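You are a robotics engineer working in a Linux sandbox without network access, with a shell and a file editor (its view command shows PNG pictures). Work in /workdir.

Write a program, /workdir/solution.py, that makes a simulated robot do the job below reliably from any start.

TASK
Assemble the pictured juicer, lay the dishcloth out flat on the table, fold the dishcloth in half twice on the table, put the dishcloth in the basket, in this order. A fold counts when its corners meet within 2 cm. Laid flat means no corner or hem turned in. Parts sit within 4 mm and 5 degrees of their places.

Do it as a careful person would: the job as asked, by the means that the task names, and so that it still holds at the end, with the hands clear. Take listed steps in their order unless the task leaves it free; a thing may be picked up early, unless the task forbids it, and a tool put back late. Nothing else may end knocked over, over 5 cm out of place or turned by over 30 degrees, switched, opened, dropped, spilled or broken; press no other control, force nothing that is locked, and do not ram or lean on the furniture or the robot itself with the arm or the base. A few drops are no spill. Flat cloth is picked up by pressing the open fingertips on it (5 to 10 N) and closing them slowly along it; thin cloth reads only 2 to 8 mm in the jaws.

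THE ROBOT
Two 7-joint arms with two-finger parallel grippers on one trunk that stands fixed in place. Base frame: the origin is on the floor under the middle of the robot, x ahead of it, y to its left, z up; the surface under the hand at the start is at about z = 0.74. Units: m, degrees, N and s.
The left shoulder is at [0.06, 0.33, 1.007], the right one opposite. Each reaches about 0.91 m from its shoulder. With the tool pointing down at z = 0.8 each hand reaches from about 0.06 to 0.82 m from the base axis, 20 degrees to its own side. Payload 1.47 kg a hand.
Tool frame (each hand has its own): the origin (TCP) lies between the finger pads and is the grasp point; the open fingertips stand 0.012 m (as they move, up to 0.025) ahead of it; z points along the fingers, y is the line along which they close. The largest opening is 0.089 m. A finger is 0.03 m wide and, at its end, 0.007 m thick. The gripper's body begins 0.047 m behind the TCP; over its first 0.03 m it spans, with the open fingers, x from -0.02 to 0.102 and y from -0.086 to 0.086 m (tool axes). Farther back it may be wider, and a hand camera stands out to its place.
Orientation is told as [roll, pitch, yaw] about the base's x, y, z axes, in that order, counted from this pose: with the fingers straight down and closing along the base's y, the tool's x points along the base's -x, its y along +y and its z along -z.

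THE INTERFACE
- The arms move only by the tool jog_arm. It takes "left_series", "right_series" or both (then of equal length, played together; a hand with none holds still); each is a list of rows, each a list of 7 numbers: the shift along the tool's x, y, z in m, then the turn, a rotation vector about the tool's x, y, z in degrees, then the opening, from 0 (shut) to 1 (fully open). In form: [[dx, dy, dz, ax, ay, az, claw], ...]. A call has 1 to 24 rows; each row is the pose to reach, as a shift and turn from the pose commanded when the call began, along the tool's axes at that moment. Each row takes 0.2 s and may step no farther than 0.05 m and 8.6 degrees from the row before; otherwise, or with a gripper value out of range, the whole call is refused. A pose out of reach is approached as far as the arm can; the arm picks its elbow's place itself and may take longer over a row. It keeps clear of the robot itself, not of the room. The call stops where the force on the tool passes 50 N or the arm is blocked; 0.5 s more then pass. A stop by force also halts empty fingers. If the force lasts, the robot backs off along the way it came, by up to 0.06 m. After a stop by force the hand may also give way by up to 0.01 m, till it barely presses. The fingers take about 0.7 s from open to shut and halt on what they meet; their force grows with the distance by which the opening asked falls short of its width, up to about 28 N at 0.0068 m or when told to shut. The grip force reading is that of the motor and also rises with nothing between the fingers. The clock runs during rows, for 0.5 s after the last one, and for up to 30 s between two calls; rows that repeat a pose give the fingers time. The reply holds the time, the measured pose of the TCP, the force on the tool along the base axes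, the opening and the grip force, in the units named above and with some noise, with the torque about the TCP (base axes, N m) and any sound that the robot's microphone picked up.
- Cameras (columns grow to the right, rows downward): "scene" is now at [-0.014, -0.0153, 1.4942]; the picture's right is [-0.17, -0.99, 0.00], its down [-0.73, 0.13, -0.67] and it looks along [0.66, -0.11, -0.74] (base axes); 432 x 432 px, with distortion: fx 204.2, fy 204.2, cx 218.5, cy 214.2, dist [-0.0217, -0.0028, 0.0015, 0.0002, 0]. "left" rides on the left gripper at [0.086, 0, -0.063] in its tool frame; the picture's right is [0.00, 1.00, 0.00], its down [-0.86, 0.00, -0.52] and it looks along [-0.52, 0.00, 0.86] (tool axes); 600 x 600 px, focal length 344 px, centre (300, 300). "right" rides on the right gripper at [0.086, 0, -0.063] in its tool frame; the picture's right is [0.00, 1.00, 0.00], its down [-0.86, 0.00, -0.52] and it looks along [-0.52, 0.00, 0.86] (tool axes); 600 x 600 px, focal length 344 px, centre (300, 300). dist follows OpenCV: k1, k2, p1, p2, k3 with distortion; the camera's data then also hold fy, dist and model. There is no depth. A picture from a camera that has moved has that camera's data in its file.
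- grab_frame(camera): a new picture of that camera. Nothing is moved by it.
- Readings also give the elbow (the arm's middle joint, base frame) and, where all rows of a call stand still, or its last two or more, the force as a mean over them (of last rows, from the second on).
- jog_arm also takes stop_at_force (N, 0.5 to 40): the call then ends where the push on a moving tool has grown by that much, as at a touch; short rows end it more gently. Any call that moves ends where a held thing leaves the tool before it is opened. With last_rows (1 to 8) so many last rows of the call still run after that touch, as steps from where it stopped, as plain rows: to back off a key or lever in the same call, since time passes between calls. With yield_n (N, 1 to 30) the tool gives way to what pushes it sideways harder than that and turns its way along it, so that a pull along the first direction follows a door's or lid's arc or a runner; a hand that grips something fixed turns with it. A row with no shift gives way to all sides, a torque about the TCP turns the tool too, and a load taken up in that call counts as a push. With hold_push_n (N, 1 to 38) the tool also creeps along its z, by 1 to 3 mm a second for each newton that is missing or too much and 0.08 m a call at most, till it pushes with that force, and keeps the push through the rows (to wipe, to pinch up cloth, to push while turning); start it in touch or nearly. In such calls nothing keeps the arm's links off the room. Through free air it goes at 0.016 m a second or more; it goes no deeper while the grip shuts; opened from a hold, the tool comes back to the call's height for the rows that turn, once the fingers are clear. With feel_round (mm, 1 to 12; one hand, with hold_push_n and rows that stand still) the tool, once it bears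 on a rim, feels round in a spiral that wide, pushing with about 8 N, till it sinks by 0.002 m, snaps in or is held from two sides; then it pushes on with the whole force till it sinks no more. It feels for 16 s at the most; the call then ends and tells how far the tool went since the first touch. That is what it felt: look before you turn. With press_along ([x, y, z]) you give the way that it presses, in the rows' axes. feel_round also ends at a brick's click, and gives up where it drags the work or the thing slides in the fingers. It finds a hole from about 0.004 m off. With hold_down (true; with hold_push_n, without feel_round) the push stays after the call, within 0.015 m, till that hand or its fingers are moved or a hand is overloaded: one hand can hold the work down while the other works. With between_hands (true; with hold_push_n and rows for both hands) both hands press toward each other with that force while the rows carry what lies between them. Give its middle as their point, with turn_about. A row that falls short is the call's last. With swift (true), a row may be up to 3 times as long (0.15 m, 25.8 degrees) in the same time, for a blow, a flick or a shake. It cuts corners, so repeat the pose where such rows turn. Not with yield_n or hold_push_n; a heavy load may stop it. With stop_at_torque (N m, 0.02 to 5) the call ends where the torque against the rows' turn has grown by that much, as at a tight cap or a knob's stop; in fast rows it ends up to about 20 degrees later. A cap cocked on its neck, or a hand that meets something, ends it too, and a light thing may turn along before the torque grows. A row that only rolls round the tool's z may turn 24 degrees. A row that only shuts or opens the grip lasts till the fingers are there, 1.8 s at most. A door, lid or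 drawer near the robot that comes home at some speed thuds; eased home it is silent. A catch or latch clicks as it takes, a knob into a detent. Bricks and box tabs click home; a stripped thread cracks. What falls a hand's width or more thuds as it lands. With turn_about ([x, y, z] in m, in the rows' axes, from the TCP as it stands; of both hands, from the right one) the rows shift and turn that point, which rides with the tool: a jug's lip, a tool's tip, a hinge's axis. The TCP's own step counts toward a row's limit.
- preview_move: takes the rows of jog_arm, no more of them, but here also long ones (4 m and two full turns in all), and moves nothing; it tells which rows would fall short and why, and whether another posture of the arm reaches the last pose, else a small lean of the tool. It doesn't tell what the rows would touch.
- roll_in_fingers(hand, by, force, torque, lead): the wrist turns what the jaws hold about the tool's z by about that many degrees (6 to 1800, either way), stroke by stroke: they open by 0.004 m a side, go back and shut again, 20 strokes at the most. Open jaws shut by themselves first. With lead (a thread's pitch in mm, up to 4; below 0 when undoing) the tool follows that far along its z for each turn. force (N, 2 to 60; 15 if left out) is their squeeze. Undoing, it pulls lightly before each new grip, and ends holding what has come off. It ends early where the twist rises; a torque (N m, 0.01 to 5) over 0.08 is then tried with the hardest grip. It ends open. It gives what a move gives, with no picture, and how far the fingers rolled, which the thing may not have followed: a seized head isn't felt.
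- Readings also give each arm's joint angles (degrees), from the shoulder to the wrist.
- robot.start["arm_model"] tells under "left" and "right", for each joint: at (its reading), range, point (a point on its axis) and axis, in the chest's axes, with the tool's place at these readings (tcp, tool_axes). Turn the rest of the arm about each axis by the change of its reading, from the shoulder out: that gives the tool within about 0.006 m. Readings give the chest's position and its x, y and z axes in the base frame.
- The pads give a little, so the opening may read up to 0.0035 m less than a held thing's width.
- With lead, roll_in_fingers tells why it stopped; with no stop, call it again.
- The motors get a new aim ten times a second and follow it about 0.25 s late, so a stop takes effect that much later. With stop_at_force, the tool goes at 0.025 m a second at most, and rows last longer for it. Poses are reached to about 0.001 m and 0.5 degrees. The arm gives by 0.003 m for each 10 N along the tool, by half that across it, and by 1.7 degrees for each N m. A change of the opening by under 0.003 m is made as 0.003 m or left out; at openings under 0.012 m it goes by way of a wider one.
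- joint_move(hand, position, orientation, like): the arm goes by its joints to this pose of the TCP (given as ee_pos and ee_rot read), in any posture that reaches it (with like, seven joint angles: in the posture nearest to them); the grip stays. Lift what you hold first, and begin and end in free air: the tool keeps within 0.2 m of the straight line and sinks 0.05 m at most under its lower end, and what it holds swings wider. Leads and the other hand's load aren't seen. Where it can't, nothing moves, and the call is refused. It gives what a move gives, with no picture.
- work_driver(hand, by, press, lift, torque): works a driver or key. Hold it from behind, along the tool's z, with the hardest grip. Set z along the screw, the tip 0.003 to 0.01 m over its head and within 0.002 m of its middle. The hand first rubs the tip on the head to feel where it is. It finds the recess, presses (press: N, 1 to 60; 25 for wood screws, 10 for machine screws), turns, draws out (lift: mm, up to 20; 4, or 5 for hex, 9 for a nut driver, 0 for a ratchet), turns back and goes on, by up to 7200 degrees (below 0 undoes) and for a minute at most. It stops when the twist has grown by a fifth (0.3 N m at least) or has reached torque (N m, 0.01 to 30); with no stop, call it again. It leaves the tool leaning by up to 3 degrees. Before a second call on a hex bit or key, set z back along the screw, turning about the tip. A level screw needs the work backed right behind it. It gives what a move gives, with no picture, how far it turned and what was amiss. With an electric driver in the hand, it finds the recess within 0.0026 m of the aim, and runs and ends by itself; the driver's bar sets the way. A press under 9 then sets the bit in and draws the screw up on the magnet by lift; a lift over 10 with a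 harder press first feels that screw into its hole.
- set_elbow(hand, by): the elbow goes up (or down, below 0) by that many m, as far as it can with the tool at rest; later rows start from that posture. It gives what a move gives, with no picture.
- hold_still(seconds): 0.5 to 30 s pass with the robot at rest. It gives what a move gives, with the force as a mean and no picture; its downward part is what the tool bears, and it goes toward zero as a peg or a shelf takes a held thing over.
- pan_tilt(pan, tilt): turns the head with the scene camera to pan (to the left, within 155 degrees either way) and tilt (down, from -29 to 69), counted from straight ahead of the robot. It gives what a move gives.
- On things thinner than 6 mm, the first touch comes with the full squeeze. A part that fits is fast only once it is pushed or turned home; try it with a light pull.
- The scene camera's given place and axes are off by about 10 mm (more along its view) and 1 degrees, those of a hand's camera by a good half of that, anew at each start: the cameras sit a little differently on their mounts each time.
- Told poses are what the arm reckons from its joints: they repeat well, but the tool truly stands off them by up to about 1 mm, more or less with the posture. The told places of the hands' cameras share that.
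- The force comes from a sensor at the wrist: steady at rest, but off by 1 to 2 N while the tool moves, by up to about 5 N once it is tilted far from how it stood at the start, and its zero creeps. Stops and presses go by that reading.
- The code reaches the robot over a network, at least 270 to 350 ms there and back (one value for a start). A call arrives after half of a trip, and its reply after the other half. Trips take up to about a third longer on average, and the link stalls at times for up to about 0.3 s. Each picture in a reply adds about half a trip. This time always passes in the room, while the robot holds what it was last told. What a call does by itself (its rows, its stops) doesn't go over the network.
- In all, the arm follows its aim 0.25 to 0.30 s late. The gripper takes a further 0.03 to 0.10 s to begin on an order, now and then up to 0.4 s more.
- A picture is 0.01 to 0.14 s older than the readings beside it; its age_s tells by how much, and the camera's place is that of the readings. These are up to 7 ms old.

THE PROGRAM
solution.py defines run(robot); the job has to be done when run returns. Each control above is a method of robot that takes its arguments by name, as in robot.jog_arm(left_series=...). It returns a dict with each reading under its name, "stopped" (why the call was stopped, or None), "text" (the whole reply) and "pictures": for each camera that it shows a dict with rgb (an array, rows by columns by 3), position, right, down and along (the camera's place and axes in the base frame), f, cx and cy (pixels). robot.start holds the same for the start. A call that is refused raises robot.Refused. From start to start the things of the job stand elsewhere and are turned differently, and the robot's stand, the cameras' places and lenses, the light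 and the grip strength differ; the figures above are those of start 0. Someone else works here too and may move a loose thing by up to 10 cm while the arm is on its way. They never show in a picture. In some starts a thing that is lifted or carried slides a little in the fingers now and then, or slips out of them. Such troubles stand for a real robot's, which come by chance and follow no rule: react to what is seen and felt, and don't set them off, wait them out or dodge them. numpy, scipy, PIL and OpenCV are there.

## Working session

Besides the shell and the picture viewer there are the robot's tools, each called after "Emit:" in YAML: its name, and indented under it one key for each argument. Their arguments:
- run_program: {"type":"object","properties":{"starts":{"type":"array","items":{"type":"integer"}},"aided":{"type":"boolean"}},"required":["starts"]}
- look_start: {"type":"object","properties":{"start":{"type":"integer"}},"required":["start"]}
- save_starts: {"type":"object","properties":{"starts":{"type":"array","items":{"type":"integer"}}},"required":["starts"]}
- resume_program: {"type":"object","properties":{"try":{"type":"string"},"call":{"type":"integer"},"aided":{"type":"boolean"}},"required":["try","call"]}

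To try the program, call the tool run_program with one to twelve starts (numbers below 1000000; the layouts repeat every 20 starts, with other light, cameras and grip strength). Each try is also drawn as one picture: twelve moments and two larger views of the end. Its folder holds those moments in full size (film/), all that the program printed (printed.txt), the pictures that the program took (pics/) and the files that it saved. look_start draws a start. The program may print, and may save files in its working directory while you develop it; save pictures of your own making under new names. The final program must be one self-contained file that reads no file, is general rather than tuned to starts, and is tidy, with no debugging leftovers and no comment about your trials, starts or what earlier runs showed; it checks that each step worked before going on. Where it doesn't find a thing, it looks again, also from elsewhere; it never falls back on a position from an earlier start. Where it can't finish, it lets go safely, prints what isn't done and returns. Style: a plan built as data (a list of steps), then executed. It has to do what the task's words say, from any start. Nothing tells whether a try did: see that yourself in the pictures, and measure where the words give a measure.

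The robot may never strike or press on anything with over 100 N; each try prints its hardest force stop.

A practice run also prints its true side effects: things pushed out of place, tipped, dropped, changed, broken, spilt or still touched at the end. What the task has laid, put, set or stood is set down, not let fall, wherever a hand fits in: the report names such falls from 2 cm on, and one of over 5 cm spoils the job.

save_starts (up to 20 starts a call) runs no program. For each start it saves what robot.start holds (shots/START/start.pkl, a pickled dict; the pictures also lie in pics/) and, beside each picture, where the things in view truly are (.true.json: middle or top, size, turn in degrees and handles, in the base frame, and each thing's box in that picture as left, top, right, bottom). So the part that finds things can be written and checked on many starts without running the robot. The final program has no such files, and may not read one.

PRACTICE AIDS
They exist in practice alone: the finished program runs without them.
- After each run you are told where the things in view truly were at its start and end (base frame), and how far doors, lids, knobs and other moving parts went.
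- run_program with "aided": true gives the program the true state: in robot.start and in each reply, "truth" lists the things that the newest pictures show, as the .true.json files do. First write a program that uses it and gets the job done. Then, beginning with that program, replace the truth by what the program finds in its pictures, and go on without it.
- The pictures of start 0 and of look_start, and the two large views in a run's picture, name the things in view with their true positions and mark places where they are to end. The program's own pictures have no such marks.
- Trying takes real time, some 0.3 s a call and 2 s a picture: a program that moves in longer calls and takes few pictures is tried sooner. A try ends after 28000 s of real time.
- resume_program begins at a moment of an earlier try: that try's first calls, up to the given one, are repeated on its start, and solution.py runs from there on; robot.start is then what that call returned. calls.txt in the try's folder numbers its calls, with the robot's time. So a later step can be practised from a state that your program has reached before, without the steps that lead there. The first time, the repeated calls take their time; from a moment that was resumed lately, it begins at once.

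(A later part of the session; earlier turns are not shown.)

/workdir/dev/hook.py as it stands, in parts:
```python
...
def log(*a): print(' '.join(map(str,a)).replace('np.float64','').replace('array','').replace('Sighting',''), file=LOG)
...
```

Emit:
run_program:
  starts: [108,135,136,147,150,151,152,155]
  aided: true

```text
start 108: the program ran to its end; ended at 678 s after 356 calls; force stops 0; side effects: none; picture: runs/061_start108/film.png
truly, at the start (base frame, m): juicer stand middle [0.386, 0.048, 0.754], turned -89.0 degrees; juice cup middle [0.471, 0.43, 0.781], turned 10.0 degrees; pip strainer middle [0.295, 0.425, 0.757], turned -90.0 degrees; pulp sieve middle [0.53, 0.093, 0.753], turned 83.0 degrees; lemon cone middle [0.357, 0.305, 0.771], turned -90.0 degrees; dust dome middle [0.474, 0.285, 0.778], turned -90.0 degrees; lime cone middle [0.297, 0.257, 0.761], turned -90.0 degrees; dome grip middle [0.262, 0.322, 0.755], turned -90.0 degrees; dishcloth middle [0.362, -0.259, 0.752], its own corners [[0.523, -0.241, 0.741], [0.454, -0.385, 0.741], [0.238, -0.25, 0.741], [0.302, -0.087, 0.741]], 47% lying open; table top [0.585, 0.265, 0.74], turned 90.0 degrees; linen tray top [0.656, -0.336, 0.745], turned -109.0 degrees; draining tray middle [0.383, 0.357, 0.746], turned -90.0 degrees; basket middle [0.656, -0.336, 0.76], turned -109.0 degrees; leaflet middle [0.718, 0.111, 0.873], turned -96.0 degrees
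truly, at the end (base frame, m): juicer stand middle [0.387, 0.047, 0.754], turned -89.0 degrees; juice cup middle [0.392, 0.029, 0.793], turned -78.0 degrees; pip strainer middle [0.389, 0.046, 0.832], turned -179.0 degrees; pulp sieve middle [0.39, 0.047, 0.836], turned 112.0 degrees; lemon cone middle [0.39, 0.046, 0.85], turned 44.0 degrees; dust dome middle [0.389, 0.047, 0.869], turned 4.0 degrees; dome grip middle [0.389, 0.047, 0.902], turned 4.0 degrees; dishcloth middle [0.362, -0.259, 0.752], its own corners [[0.523, -0.241, 0.741], [0.454, -0.385, 0.741], [0.238, -0.25, 0.741], [0.302, -0.087, 0.741]], 47% lying open; table top [0.585, 0.265, 0.74], turned 90.0 degrees; linen tray top [0.656, -0.336, 0.745], turned -109.0 degrees; draining tray middle [0.383, 0.357, 0.746], turned -90.0 degrees; leaflet middle [0.718, 0.111, 0.873], turned -96.0 degrees
could not fit the grip: the grip does not sit in its place
['fit the grip']

start 135: the program ran to its end; ended at 532 s after 252 calls; force stops 0; side effects: none; picture: runs/061_start135/film.png
truly, at the start (base frame, m): juicer stand middle [0.445, 0.125, 0.754], turned 157.0 degrees; juice cup middle [0.583, 0.485, 0.781], turned 10.0 degrees; pip strainer middle [0.407, 0.48, 0.757], turned -90.0 degrees; pulp sieve middle [0.608, 0.15, 0.753], turned 68.0 degrees; lemon cone middle [0.47, 0.36, 0.771], turned -90.0 degrees; dust dome middle [0.587, 0.34, 0.778], turned -90.0 degrees; lime cone middle [0.41, 0.312, 0.761], turned -90.0 degrees; dome grip middle [0.375, 0.376, 0.755], turned -90.0 degrees; dishcloth middle [0.495, -0.279, 0.757], its own corners [[0.625, -0.249, 0.741], [0.574, -0.412, 0.741], [0.396, -0.264, 0.743], [0.439, -0.12, 0.741]], 39% lying open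; table top [0.685, 0.315, 0.74], turned 90.0 degrees; linen tray top [0.882, -0.25, 0.745], turned -74.0 degrees; draining tray middle [0.495, 0.412, 0.746], turned -90.0 degrees
truly, at the end (base frame, m): juicer stand middle [0.44, 0.121, 0.754], turned 134.0 degrees; juice cup middle [0.442, 0.103, 0.793], turned -88.0 degrees; pip strainer middle [0.442, 0.12, 0.832], turned 153.0 degrees; pulp sieve middle [0.443, 0.119, 0.836], turned -87.0 degrees; lemon cone middle [0.443, 0.12, 0.85], turned 48.0 degrees; dust dome middle [0.443, 0.121, 0.869], turned -176.0 degrees; dome grip middle [0.443, 0.121, 0.902], turned 169.0 degrees; dishcloth middle [0.495, -0.279, 0.757], its own corners [[0.625, -0.249, 0.741], [0.574, -0.412, 0.741], [0.396, -0.264, 0.743], [0.439, -0.12, 0.741]], 39% lying open; table top [0.685, 0.315, 0.74], turned 90.0 degrees; linen tray top [0.882, -0.25, 0.745], turned -74.0 degrees; draining tray middle [0.495, 0.412, 0.746], turned -90.0 degrees; leaflet middle [0.819, 0.159, 0.873], turned -87.0 degrees
[]

start 136: the program ran to its end; ended at 808 s after 390 calls; force stops 0; side effects: none; picture: runs/061_start136/film.png
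truly, at the start (base frame, m): juicer stand middle [0.491, 0.149, 0.754], turned -65.0 degrees; juice cup middle [0.602, 0.499, 0.781], turned 83.0 degrees; pip strainer middle [0.458, 0.508, 0.757], turned 8.0 degrees; pulp sieve middle [0.663, 0.125, 0.753], turned -31.0 degrees; lemon cone middle [0.517, 0.365, 0.771], turned -92.0 degrees; dust dome middle [0.634, 0.34, 0.778], turned -92.0 degrees; lime cone middle [0.456, 0.319, 0.761], turned -92.0 degrees; dome grip middle [0.423, 0.384, 0.755], turned -92.0 degrees; dishcloth middle [0.53, -0.284, 0.754], its own corners [[0.666, -0.26, 0.741], [0.625, -0.404, 0.741], [0.438, -0.269, 0.745], [0.462, -0.117, 0.741]], 41% lying open; table top [0.735, 0.315, 0.74], turned 90.0 degrees; linen tray top [0.838, -0.242, 0.745], turned -81.0 degrees; draining tray middle [0.544, 0.416, 0.746], turned -92.0 degrees
truly, at the end (base frame, m): juicer stand middle [0.496, 0.148, 0.754], turned -65.0 degrees; juice cup middle [0.5, 0.13, 0.793], turned -80.0 degrees; pip strainer middle [0.498, 0.147, 0.832], turned -90.0 degrees; pulp sieve middle [0.499, 0.147, 0.836], turned -69.0 degrees; lemon cone middle [0.498, 0.147, 0.85], turned 48.0 degrees; dust dome middle [0.498, 0.148, 0.869], turned -65.0 degrees; dome grip middle [0.498, 0.148, 0.902], turned -76.0 degrees; dishcloth middle [0.53, -0.284, 0.754], its own corners [[0.666, -0.26, 0.741], [0.625, -0.404, 0.741], [0.438, -0.269, 0.745], [0.462, -0.117, 0.741]], 41% lying open; table top [0.735, 0.315, 0.74], turned 90.0 degrees; linen tray top [0.838, -0.242, 0.745], turned -81.0 degrees; draining tray middle [0.544, 0.416, 0.746], turned -92.0 degrees; leaflet middle [0.855, 0.156, 0.873], turned -91.0 degrees
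could not fit the grip: the grip does not sit in its place
['fit the grip']

start 147: the program ran to its end; ended at 413 s after 202 calls; force stops 0; side effects: none; picture: runs/061_start147/film.png
truly, at the start (base frame, m): juicer stand middle [0.309, -0.029, 0.754], turned -41.0 degrees; juice cup middle [0.483, 0.335, 0.781], turned 10.0 degrees; pip strainer middle [0.285, 0.326, 0.757], turned -76.0 degrees; pulp sieve middle [0.484, 0.0, 0.753], turned 141.0 degrees; lemon cone middle [0.37, 0.21, 0.771], turned -90.0 degrees; dust dome middle [0.487, 0.19, 0.778], turned -90.0 degrees; lime cone middle [0.31, 0.162, 0.761], turned -90.0 degrees; dome grip middle [0.275, 0.226, 0.755], turned -90.0 degrees; dishcloth middle [0.393, -0.446, 0.753], its own corners [[0.54, -0.395, 0.741], [0.481, -0.569, 0.741], [0.271, -0.444, 0.741], [0.318, -0.287, 0.741]], 44% lying open; table top [0.585, 0.165, 0.74], turned 90.0 degrees; linen tray top [0.698, -0.414, 0.745], turned -78.0 degrees; draining tray middle [0.395, 0.262, 0.746], turned -90.0 degrees; basket middle [0.698, -0.414, 0.76], turned -78.0 degrees; leaflet middle [0.705, 0.111, 0.873], turned -94.0 degrees
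truly, at the end (base frame, m): juicer stand middle [0.309, -0.029, 0.754], turned -41.0 degrees; juice cup middle [0.309, -0.047, 0.793], turned -90.0 degrees; pip strainer middle [0.309, -0.03, 0.832], turned -157.0 degrees; pulp sieve middle [0.308, -0.029, 0.836], turned 100.0 degrees; lemon cone middle [0.308, -0.03, 0.85], turned -29.0 degrees; dust dome middle [0.309, -0.031, 0.869], turned -164.0 degrees; dome grip middle [0.309, -0.031, 0.902], turned -163.0 degrees; dishcloth middle [0.393, -0.446, 0.753], its own corners [[0.54, -0.395, 0.741], [0.481, -0.569, 0.741], [0.271, -0.444, 0.741], [0.318, -0.287, 0.741]], 44% lying open; linen tray top [0.698, -0.414, 0.745], turned -78.0 degrees; draining tray middle [0.395, 0.262, 0.746], turned -90.0 degrees
[]

start 150: the program ran to its end; ended at 696 s after 357 calls; force stops 0; side effects: none; picture: runs/061_start150/film.png
truly, at the start (base frame, m): juicer stand middle [0.317, 0.143, 0.754], turned -122.0 degrees; juice cup middle [0.472, 0.489, 0.781], turned 10.0 degrees; pip strainer middle [0.296, 0.484, 0.757], turned -90.0 degrees; pulp sieve middle [0.497, 0.158, 0.753], turned -147.0 degrees; lemon cone middle [0.359, 0.364, 0.771], turned -90.0 degrees; dust dome middle [0.476, 0.343, 0.778], turned -90.0 degrees; lime cone middle [0.298, 0.316, 0.761], turned -90.0 degrees; dome grip middle [0.264, 0.381, 0.755], turned -90.0 degrees; dishcloth middle [0.398, -0.238, 0.756], its own corners [[0.558, -0.217, 0.741], [0.507, -0.345, 0.741], [0.287, -0.23, 0.741], [0.334, -0.073, 0.741]], 43% lying open; table top [0.585, 0.315, 0.74], turned 90.0 degrees; linen tray top [0.768, -0.276, 0.745], turned -101.0 degrees; draining tray middle [0.384, 0.416, 0.746], turned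 -90.0 degrees; leaflet middle [0.718, 0.115, 0.873], turned -88.0 degrees; basket middle [0.768, -0.276, 0.76], turned -101.0 degrees
truly, at the end (base frame, m): juicer stand middle [0.322, 0.142, 0.754], turned -123.0 degrees; juice cup middle [0.325, 0.123, 0.793], turned -83.0 degrees; pip strainer middle [0.323, 0.142, 0.832], turned 165.0 degrees; pulp sieve middle [0.324, 0.142, 0.836], turned 105.0 degrees; lemon cone middle [0.323, 0.142, 0.85], turned 43.0 degrees; dust dome middle [0.323, 0.143, 0.869], turned -119.0 degrees; dome grip middle [0.323, 0.143, 0.902], turned -135.0 degrees; dishcloth middle [0.398, -0.238, 0.756], its own corners [[0.558, -0.217, 0.741], [0.507, -0.345, 0.741], [0.287, -0.23, 0.741], [0.334, -0.073, 0.741]], 43% lying open; table top [0.585, 0.315, 0.74], turned 90.0 degrees; linen tray top [0.768, -0.276, 0.745], turned -101.0 degrees; draining tray middle [0.384, 0.416, 0.746], turned -90.0 degrees
could not fit the grip: the grip does not sit in its place
['fit the grip']

start 151: the program ran to its end; ended at 397 s after 189 calls; force stops 0; side effects: none; picture: runs/061_start151/film.png
truly, at the start (base frame, m): juicer stand middle [0.308, -0.037, 0.754], turned -59.0 degrees; juice cup middle [0.465, 0.34, 0.781], turned 11.0 degrees; pip strainer middle [0.289, 0.33, 0.757], turned -89.0 degrees; pulp sieve middle [0.478, -0.001, 0.753], turned -6.0 degrees; lemon cone middle [0.355, 0.212, 0.771], turned -89.0 degrees; dust dome middle [0.473, 0.195, 0.778], turned -89.0 degrees; lime cone middle [0.296, 0.162, 0.761], turned -89.0 degrees; dome grip middle [0.26, 0.225, 0.755], turned -89.0 degrees; dishcloth middle [0.39, -0.387, 0.757], its own corners [[0.493, -0.309, 0.741],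 [0.507, -0.481, 0.741], [0.284, -0.439, 0.742], [0.269, -0.26, 0.741]], 41% lying open; table top [0.585, 0.165, 0.74], turned 90.0 degrees; linen tray top [0.706, -0.408, 0.745], turned -86.0 degrees; draining tray middle [0.379, 0.264, 0.746], turned -89.0 degrees; leaflet middle [0.717, -0.022, 0.873], turned -93.0 degrees
truly, at the end (base frame, m): juicer stand middle [0.308, -0.037, 0.754], turned -59.0 degrees; juice cup middle [0.308, -0.054, 0.793], turned -88.0 degrees; pip strainer middle [0.309, -0.036, 0.832], turned -172.0 degrees; pulp sieve middle [0.307, -0.036, 0.836], turned 96.0 degrees; lemon cone middle [0.308, -0.037, 0.85], turned -22.0 degrees; dust dome middle [0.309, -0.035, 0.869], turned -160.0 degrees; dome grip middle [0.309, -0.035, 0.902], turned -136.0 degrees; dishcloth middle [0.39, -0.387, 0.757], its own corners [[0.493, -0.309, 0.741], [0.507, -0.481, 0.741], [0.284, -0.439, 0.742], [0.269, -0.26, 0.741]], 41% lying open; linen tray top [0.706, -0.408, 0.745], turned -86.0 degrees; draining tray middle [0.379, 0.264, 0.746], turned -89.0 degrees
[]

start 152: the program ran to its end; ended at 697 s after 358 calls; force stops 0; side effects: none; picture: runs/061_start152/film.png
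truly, at the start (base frame, m): juicer stand middle [0.337, -0.003, 0.754], turned -83.0 degrees; juice cup middle [0.523, 0.33, 0.781], turned 10.0 degrees; pip strainer middle [0.347, 0.324, 0.757], turned -90.0 degrees; pulp sieve middle [0.51, 0.025, 0.753], turned 112.0 degrees; lemon cone middle [0.411, 0.204, 0.771], turned -90.0 degrees; dust dome middle [0.528, 0.185, 0.778], turned -90.0 degrees; lime cone middle [0.351, 0.156, 0.761], turned -90.0 degrees; dome grip middle [0.315, 0.219, 0.755], turned -90.0 degrees; dishcloth middle [0.414, -0.378, 0.75], its own corners [[0.549, -0.38, 0.741], [0.46, -0.517, 0.741], [0.3, -0.353, 0.741], [0.391, -0.206, 0.741]], 44% lying open; table top [0.635, 0.165, 0.74], turned 90.0 degrees; linen tray top [0.819, -0.398, 0.745], turned -94.0 degrees; draining tray middle [0.435, 0.256, 0.746], turned -90.0 degrees; leaflet middle [0.761, 0.007, 0.873], turned -94.0 degrees
truly, at the end (base frame, m): juicer stand middle [0.337, -0.005, 0.754], turned -83.0 degrees; juice cup middle [0.338, -0.024, 0.793], turned -92.0 degrees; pip strainer middle [0.339, -0.006, 0.832], turned -166.0 degrees; pulp sieve middle [0.339, -0.007, 0.836], turned -77.0 degrees; lemon cone middle [0.339, -0.006, 0.85], turned -25.0 degrees; dust dome middle [0.34, -0.005, 0.869], turned -27.0 degrees; dome grip middle [0.34, -0.005, 0.902], turned -14.0 degrees; dishcloth middle [0.414, -0.378, 0.75], its own corners [[0.549, -0.38, 0.741], [0.46, -0.517, 0.741], [0.3, -0.353, 0.741], [0.391, -0.206, 0.741]], 44% lying open; linen tray top [0.819, -0.398, 0.745], turned -94.0 degrees; draining tray middle [0.435, 0.256, 0.746], turned -90.0 degrees
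could not fit the grip: the grip does not sit in its place
['fit the grip']

start 155: the program ran to its end; ended at 389 s after 198 calls; force stops 0; side effects: none; picture: runs/061_start155/film.png
truly, at the start (base frame, m): juicer stand middle [0.445, 0.125, 0.754], turned 157.0 degrees; juice cup middle [0.583, 0.485, 0.781], turned 10.0 degrees; pip strainer middle [0.407, 0.48, 0.757], turned -90.0 degrees; pulp sieve middle [0.608, 0.151, 0.753], turned 68.0 degrees; lemon cone middle [0.47, 0.36, 0.771], turned -90.0 degrees; dust dome middle [0.587, 0.34, 0.778], turned -90.0 degrees; lime cone middle [0.41, 0.312, 0.761], turned -90.0 degrees; dome grip middle [0.375, 0.376, 0.755], turned -90.0 degrees; dishcloth middle [0.496, -0.279, 0.757], its own corners [[0.625, -0.249, 0.741], [0.574, -0.412, 0.741], [0.396, -0.264, 0.743], [0.439, -0.12, 0.741]], 39% lying open; table top [0.685, 0.315, 0.74], turned 90.0 degrees; linen tray top [0.882, -0.249, 0.745], turned -74.0 degrees; draining tray middle [0.495, 0.412, 0.746], turned -90.0 degrees; leaflet middle [0.819, 0.159, 0.873], turned -87.0 degrees
truly, at the end (base frame, m): juicer stand middle [0.445, 0.125, 0.754], turned 157.0 degrees; juice cup middle [0.446, 0.106, 0.793], turned -90.0 degrees; pip strainer middle [0.447, 0.124, 0.832], turned 149.0 degrees; pulp sieve middle [0.447, 0.124, 0.836], turned -90.0 degrees; lemon cone middle [0.448, 0.123, 0.85], turned 45.0 degrees; dust dome middle [0.447, 0.125, 0.869], turned 121.0 degrees; dome grip middle [0.447, 0.125, 0.902], turned 106.0 degrees; dishcloth middle [0.496, -0.279, 0.757], its own corners [[0.625, -0.249, 0.741], [0.574, -0.412, 0.741], [0.396, -0.264, 0.743], [0.439, -0.12, 0.741]], 39% lying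 open; table top [0.685, 0.315, 0.74], turned 90.0 degrees; linen tray top [0.882, -0.249, 0.745], turned -74.0 degrees; draining tray middle [0.495, 0.412, 0.746], turned -90.0 degrees; leaflet middle [0.819, 0.159, 0.873], turned -87.0 degrees
[]
```

```bash
cd /workdir; for s in 108 136 150 152 147; do awk '/===== grip/{c++} c==1' runs/061_start$s/log.txt | grep -E "^(sits|   around)" | head -4 | sed -E 's/ +/ /g; s/\(\(\[ ?/[/g; s/foot=\(//; s/score=(0\.[0-9]{2}|1\.[0-9]{2})[0-9]*/s\1/; s/, tilt=\(0.0, 0.0\)//' | cut -c1-150; done; python3 - <<'E'
import re,glob,collections,numpy as np
D=collections.defaultdict(list)
for f in sorted(glob.glob('/workdir/runs/061_*/log.txt')):
    rows=[]
    for l in open(f):
        m=re.match(r'sag (\w+) ([a-z ]+) (-?[\d.]+) true \[([^\]]*)\] (\d+)',l)
        if m:
            t=np.array(m[4].split(),float)
            if m[1]=='grasp': rows.append([m[2]])
            rows[-1].append(f"{float(m[3]):.1f}/{t[2]:.1f}")
    for r in rows: D[r[0]].append(f.split('/')[3][-3:]+' '+' '.join(r[1:]))
for p,v in D.items(): print(p, ' | '.join(v[:11]))
E
```

```text
sits ([0.3854, 0.0467, 0.8895]), s0.89) [0.386, 0.047, 0.89 ]), 0, -179.0)
 around ([0.3885, 0.05 , 0.835 ]), s0.48) [0.386, 0.047, 0.835]), 0, -179.0)
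sits ([0.387 , 0.0475, 0.8895]), s0.89) [0.388, 0.048, 0.89 ]), 0, 136.0)
 around ([0.3906, 0.0503, 0.835 ]), s0.47) [0.388, 0.048, 0.835]), 0, 137.0)
sits ([0.4969, 0.1471, 0.8895]), s0.88) [0.495, 0.148, 0.89 ]), 0, 164.0)
 around ([0.5008, 0.1486, 0.835 ]), s0.51) [0.495, 0.148, 0.835]), 0, 175.0)
sits ([0.4959, 0.1467, 0.8895]), s0.88) [0.494, 0.147, 0.89 ]), 0, 105.0)
 around ([0.4998, 0.1488, 0.835 ]), s0.50) [0.494, 0.147, 0.835]), 0, 115.0)
sits ([0.3252, 0.1419, 0.8895]), s0.89) [0.324, 0.143, 0.89 ]), 0, 166.0)
 around ([0.3284, 0.1444, 0.835 ]), s0.49) [0.324, 0.143, 0.835]), 0, -180.0)
sits ([0.3251, 0.1424, 0.8895]), s0.89) [0.324, 0.143, 0.89 ]), 0, 105.0)
 around ([0.329 , 0.1448, 0.835 ]), s0.48) [0.324, 0.143, 0.835]), 0, 120.0)
sits ([ 0.3345, -0.006 , 0.8895]), s0.89) [0.335, -0.005, 0.89 ]), 0, -149.0)
 around ([ 0.3388, -0.004 , 0.835 ]), s0.48) [0.335, -0.005, 0.835]), 0, -163.0)
sits ([ 0.3396, -0.0056, 0.8895]), s0.89) [0.34 , -0.005, 0.89 ]), 0, 167.0)
 around ([ 0.3435, -0.0038, 0.835 ]), s0.47) [0.34 , -0.005, 0.835]), 0, 154.0)
sits ([ 0.3087, -0.031 , 0.8895]), s0.90) [0.309, -0.031, 0.89 ]), 0, -163.0)
 around ([ 0.3116, -0.0283, 0.835 ]), s0.48) [0.309, -0.031, 0.835]), 0, -164.0)
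cup 108 0.6/0.0 0.2/1.5 1.0/1.0 -1.0/0.3 | 135 -0.6/0.0 3.4/5.8 6.2/7.6 5.0/5.8 | 135 -0.6/0.0 -0.2/2.0 5.4/8.1 4.2/5.7 | 135 -0.6/0.0 0.2/1.1 2.2/3.9 1.8/3.0 | 136 1.0/0.0 1.4/0.6 -1.4/2.6 -1.0/1.4 | 147 -1.0/0.0 -0.2/1.4 -2.6/1.5 -1.4/0.8 | 150 -1.8/0.0 -2.2/2.0 0.2/2.2 -0.6/0.3 | 151 -0.2/0.0 0.6/1.8 -1.4/1.0 -2.2/0.6 | 152 -0.6/0.0 -0.6/1.8 -1.8/2.0 -2.2/0.4 | 155 -1.0/0.0 -0.6/1.9 2.6/3.5 1.0/2.1
strainer 108 0.2/0.0 0.2/0.6 | 108 -0.2/-0.0 -0.2/0.1 1.8/0.2 1.4/-0.1 | 135 -1.4/0.0 -0.2/-0.2 8.6/9.1 7.8/8.9 | 135 -0.2/0.0 0.6/0.5 -0.2/0.6 -0.2/0.2 | 136 -0.6/0.0 -0.2/0.2 -1.0/0.6 -1.0/0.2 | 147 -1.4/0.0 -1.8/0.3 -0.6/0.4 -1.8/-0.0 | 150 -0.6/0.0 0.2/0.5 -1.0/0.1 -0.6/-0.0 | 151 -0.6/-0.0 -0.6/0.2 0.6/0.5 0.2/-0.1 | 152 -1.8/0.0 -1.8/0.2 -0.2/-0.1 -1.0/0.0 | 155 -0.6/-0.0 -0.2/-0.3 -1.8/0.9 -2.2/0.3
sieve 108 1.0/0.0 1.0/-0.1 1.4/0.3 1.0/0.0 | 135 1.4/0.0 1.8/0.4 0.2/-0.1 -0.2/-0.0 | 136 -2.2/0.0 -2.2/-0.5 -2.2/0.1 -3.0/-0.4 | 147 -1.4/0.0 -0.6/0.2 -0.2/0.6 -0.6/0.1 | 150 -1.4/0.0 0.2/0.1 -1.0/-0.2 0.2/-0.2 | 151 -0.2/0.0 -1.0/-0.9 -1.0/-0.3 -0.6/-0.1 | 152 -1.0/0.0 -0.6/-0.2 1.0/0.1 0.2/-0.0 | 155 -1.4/0.0 -1.4/0.5 0.2/0.5 -1.4/-0.4
lime cone 108 -3.0/0.0 7.0/-0.5 7.4/0.1 -3.0/-0.4 | 135 -3.0/0.0 -2.6/0.1 5.0/0.1 -3.0/-0.2 | 136 5.8/0.0 7.4/-0.2 5.8/0.0 -2.6/0.5 | 147 6.2/0.0 -3.0/-0.5 -3.0/0.0 -1.4/1.7 | 147 -3.0/-0.0 -3.0/-0.1 0.2/2.2 0.2/2.4 | 150 6.6/0.0 6.2/0.3 6.6/0.0 -3.0/0.6 | 151 7.0/0.0 -3.0/-0.5 7.0/-0.2 -2.2/0.1 | 152 7.0/0.0 -3.0/-0.3 -2.2/-0.2 -1.4/1.3 | 152 -3.0/-0.0 6.6/-0.0 7.4/0.3 -0.6/2.4 | 155 5.8/0.0 6.6/0.9 5.0/0.1 -3.0/0.7
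lemon cone 108 9.8/0.0 9.8/0.4 6.2/7.8 15.8/7.3 | 108 10.2/0.0 9.8/0.6 9.4/-0.5 9.8/-1.3 | 135 9.8/0.0 9.0/-0.1 11.0/-0.1 13.0/0.1 | 136 10.2/0.0 9.8/-0.3 10.2/0.6 13.4/0.3 | 147 -0.2/0.0 -0.6/0.4 8.6/-0.1 9.0/-0.4 | 150 10.2/-0.0 9.8/0.2 7.8/6.4 8.2/6.9 | 150 9.4/-0.0 8.6/-0.2 11.4/0.2 10.2/-0.5 | 151 -1.4/-0.0 10.2/0.2 8.2/0.6 8.6/-0.0 | 152 -0.6/0.0 -0.2/0.0 8.6/0.0 9.4/-0.1 | 155 9.8/0.0 10.2/0.2 11.4/-0.3 9.8/0.1
dome 108 -0.6/0.0 -0.6/0.1 1.0/0.2 0.6/-0.2 | 135 -0.2/0.0 0.6/1.0 0.2/0.5 0.2/0.1 | 136 -1.8/0.0 -1.0/0.8 -1.8/1.2 -1.4/0.3 | 147 -1.4/0.0 -1.4/0.2 -1.0/-0.2 -0.6/-0.1 | 150 -1.4/-0.0 -1.4/0.2 -1.0/0.2 -1.0/0.2 | 151 -0.6/-0.0 -0.6/0.4 -0.2/0.1 0.2/0.2 | 152 -1.8/-1.0 -1.0/-0.3 -0.6/-0.4 -0.6/-0.9 | 155 -1.0/-0.0 -1.8/-0.5 -0.2/1.9 -0.2/0.9
grip 108 -0.2/0.0 -0.2/-0.5 12.6/0.1 12.6/0.3 | 108 10.6/-0.5 10.6/-0.7 -0.2/-0.3 -0.6/-1.0 | 108 11.4/-0.5 12.6/-1.2 0.2/-0.9 -0.6/-0.9 | 108 11.8/-0.5 11.4/-1.0 0.2/-0.5 15.8/0.2 | 108 11.4/-0.5 15.8/19.1 | 108 13.8/-0.5 13.0/-0.2 0.2/-0.5 -0.2/-1.0 | 135 -0.6/0.0 0.2/0.0 -3.0/-4.0 15.8/-4.1 | 136 -1.0/0.0 -1.0/0.3 -3.0/-2.4 -3.0/-2.3 | 136 -1.4/-0.5 15.8/20.2 | 136 -1.4/-0.5 -1.4/-1.2 -2.2/-0.4 -1.8/-0.7 | 136 -1.4/-0.5 -1.4/-0.4 -1.4/-0.9 -1.4/-0.9
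```

```bash
cd /workdir; python3 - <<'E'
import re,glob,collections
SEAT={'cup':.756,'strainer':.819,'sieve':.823,'lime cone':.823,'lemon cone':.823,'dome':.835,'grip':.8895}
D=collections.defaultdict(list)
for f in sorted(glob.glob('/workdir/runs/0*_start*/log.txt')):
    part=None; hist=[]
    for l in open(f):
        if l.startswith('====='): part=l[6:].strip()
        m=re.match(r'(touch|pushed|felt) (-?[\d.]+) \(\(\[([^\]]*)\]\), (\d+)',l)
        if m and part in SEAT:
            z=float(m[3].split(',')[2]); high=(z-SEAT[part])*1000; s=float(m[2])
            if m[1]=='touch': hist=[]
            hist.append(f"{s:.0f}/{high:.0f}")
            if m[1]=='felt' and (part not in ('lime cone','grip') or s>4): D[part].append(f.split('/')[3][1:3]+':'+'>'.join(hist))
for p,v in D.items(): print(p,' '.join(v))
E
grep -h -B3 -A12 "left the tool" runs/061_start108/log.txt | grep -vE "^sag| pic " | cut -c1-170 | head -30; grep -c "left the tool" runs/061*/log.txt | tr '\n' ' '
```

```text
cup 13:18/11>6/-2 13:8/7>-0/0 13:17/8>6/0 13:6/4>-0/0 13:10/10>-0/0 56:12/0>13/-2 56:4/-1>3/0>3/0 60:4/0>4/0>4/0 60:5/0>3/0>3/0 60:6/0>6/0>6/0 60:3/0>3/0>3/0 60:4/0>3/0>3/0 61:6/0>5/0>5/0 61:5/-1>3/0>3/0
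strainer 13:7/-3>-0/0 60:6/0>7/0 60:4/0>4/-1 61:9/0>8/0
lemon cone 14:9/-1>10/0 59:10/10>0/0 59:8/0>9/0 59:3/0>3/0 59:5/0>5/0 59:11/11>-0/0 60:5/0>4/0 60:10/9>0/0 61:7/0>9/0 61:16/9>6/0
lime cone 14:16/16>10/-3 55:23/23>16/16 55:24/23>10/7 55:23/24>9/7 55:24/23>11/5 55:23/23>17/17 55:24/23>17/16 55:25/23>17/15 55:17/17>10/8 55:22/21>10/8 55:16/13>4/1 55:15/14>8/4 55:16/13>4/1 56:15/13>12/4>12/5 59:14/14>14/13>7/4 60:14/14>11/6>9/9 61:14/12>12/6>10/4 61:14/13>10/2>7/4
sieve 55:5/4>1/0 56:4/3>-0/0
dome 60:6/0>6/-1 60:3/0>3/0
grip 60:15/13>4/2
  #52 109.3 jog_a 3  l [0.2941, 0.4268, 0.7961] [0.2, 0.1, -165.0] F[0.6, 0.4, -0.8] w0.0101   
  #54 111.6 jog_a 20  l [0.3021, 0.4162, 0.8978] [-0.3, -0.1, -168.9] F[-0.1, -0.3, -0.2] w0.0 STOP stopped in row 5 (left hand): the held thing left the tool heard: thud
  #55 113.3 jog_a 4  l [0.3022, 0.416, 0.9773] [-0.2, -0.1, -168.8] F[0.3, 0.2, -0.7] w0.0   
  #56 116.7 joint 0  l [0.3855, 0.0493, 0.9769] [0.1, 0.1, 91.0] F[0.1, 0.3, -0.1] w0.0   
  #57 118.9 jog_a 3  l [0.3855, 0.0479, 0.8852] [0.1, 0.1, 91.1] F[0.3, 0.0, -0.1] w0.0   
  #58 120.2 jog_a 2  l [0.3855, 0.048, 0.8851] [0.2, 0.1, 91.1] F[0.22, -0.03, -0.16] w0.0   
RETRY (([0.293, 0.431, 0.744]), 0, -82.0)
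  #59 123.6 jog_a 13  l [0.3533, 0.0756, 0.923] [0.1, 30.9, 139.2] F[0.3, 0.2, -0.1] w0.0889   
locate cup (foot=([0.3832, 0.0476, 0.756 ]), score=0.9466690421104431, tilt=(0.0, 0.0)) (([0.3847, 0.048 , 0.756 ]), 0, -89.0)
  #61 129.8 jog_a 24  l [0.3262, 0.3606, 0.8947] [-6.1, 23.9, -85.8] F[-0.2, 0.0, -0.1] w0.0889   
  #62 131.4 jog_a 4  l [0.3088, 0.3889, 0.8616] [-0.1, 31.2, -67.5] F[0.2, -0.1, -0.1] w0.0889   
locate strainer (foot=([0.2926, 0.4299, 0.744 ]), score=0.8343037366867065, tilt=(0.0, 0.0)) (([0.293, 0.431, 0.744]), 0, -82.0)
--
held (foot=([0.3875, 0.0476, 0.8895]), score=0.8960323717497557, tilt=(0.0, 0.0)) (([0.388, 0.048, 0.89 ]), 0, 47.0)
  #323 623.3 jog_a 3  l [0.388, 0.0476, 0.9409] [0.0, 0.1, 135.0] F[0.2, 0.2, -0.7] w0.0 STOP stopped in row 3 (left hand): the held thing left the tool  
  #325 626.7 jog_a 9  l [0.3912, 0.0505, 0.9577] [-0.2, 0.0, 90.9] F[0.4, 0.5, -0.4] w0.0   
  #326 627.9 jog_a 2  l [0.3914, 0.0504, 0.9582] [-0.3, 0.1, 91.0] F[0.35, 0.58, -0.43] w0.0   
RETRY (([0.388, 0.047, 0.89 ]), 0, 47.0)
  #327 631.3 jog_a 13  l [0.357, 0.0743, 1.0044] [-0.1, 31.2, 139.2] F[0.0, -0.1, -0.5] w0.0889   
locate grip (foot=([0.3886, 0.0487, 0.8895]), score=1.0180128812789917, tilt=(0.0, 0.0)) (([0.388, 0.047, 0.89 ]), 0, 47.0)
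  #329 634.0 jog_a 6  l [0.3879, 0.0461, 0.9975] [0.0, -0.1, 135.0] F[0.3, -0.1, -0.6] w0.0889   
take (foot=([0.3871, 0.0465, 0.8895]), score=0.8971078878626296, tilt=(0.0, 0.0)) (foot=([0.3861, 0.0462, 0.8895]), score=0.7263955924342261, tilt=(0.0, 0.0)) (([0.388, 0
  #331 636.0 jog_a 3  l [0.387, 0.046, 0.9469] [-0.1, 0.2, 135.1] F[0.2, 0.0, -0.5] w0.043   
runs/061_start108/log.txt:2 runs/061_start135/log.txt:0 runs/061_start136/log.txt:1 runs/061_start147/log.txt:0 runs/061_start150/log.txt:0 runs/061_start151/log.txt:0 runs/061_start152/log.txt:0 runs/061_start155/log.txt:0 
```

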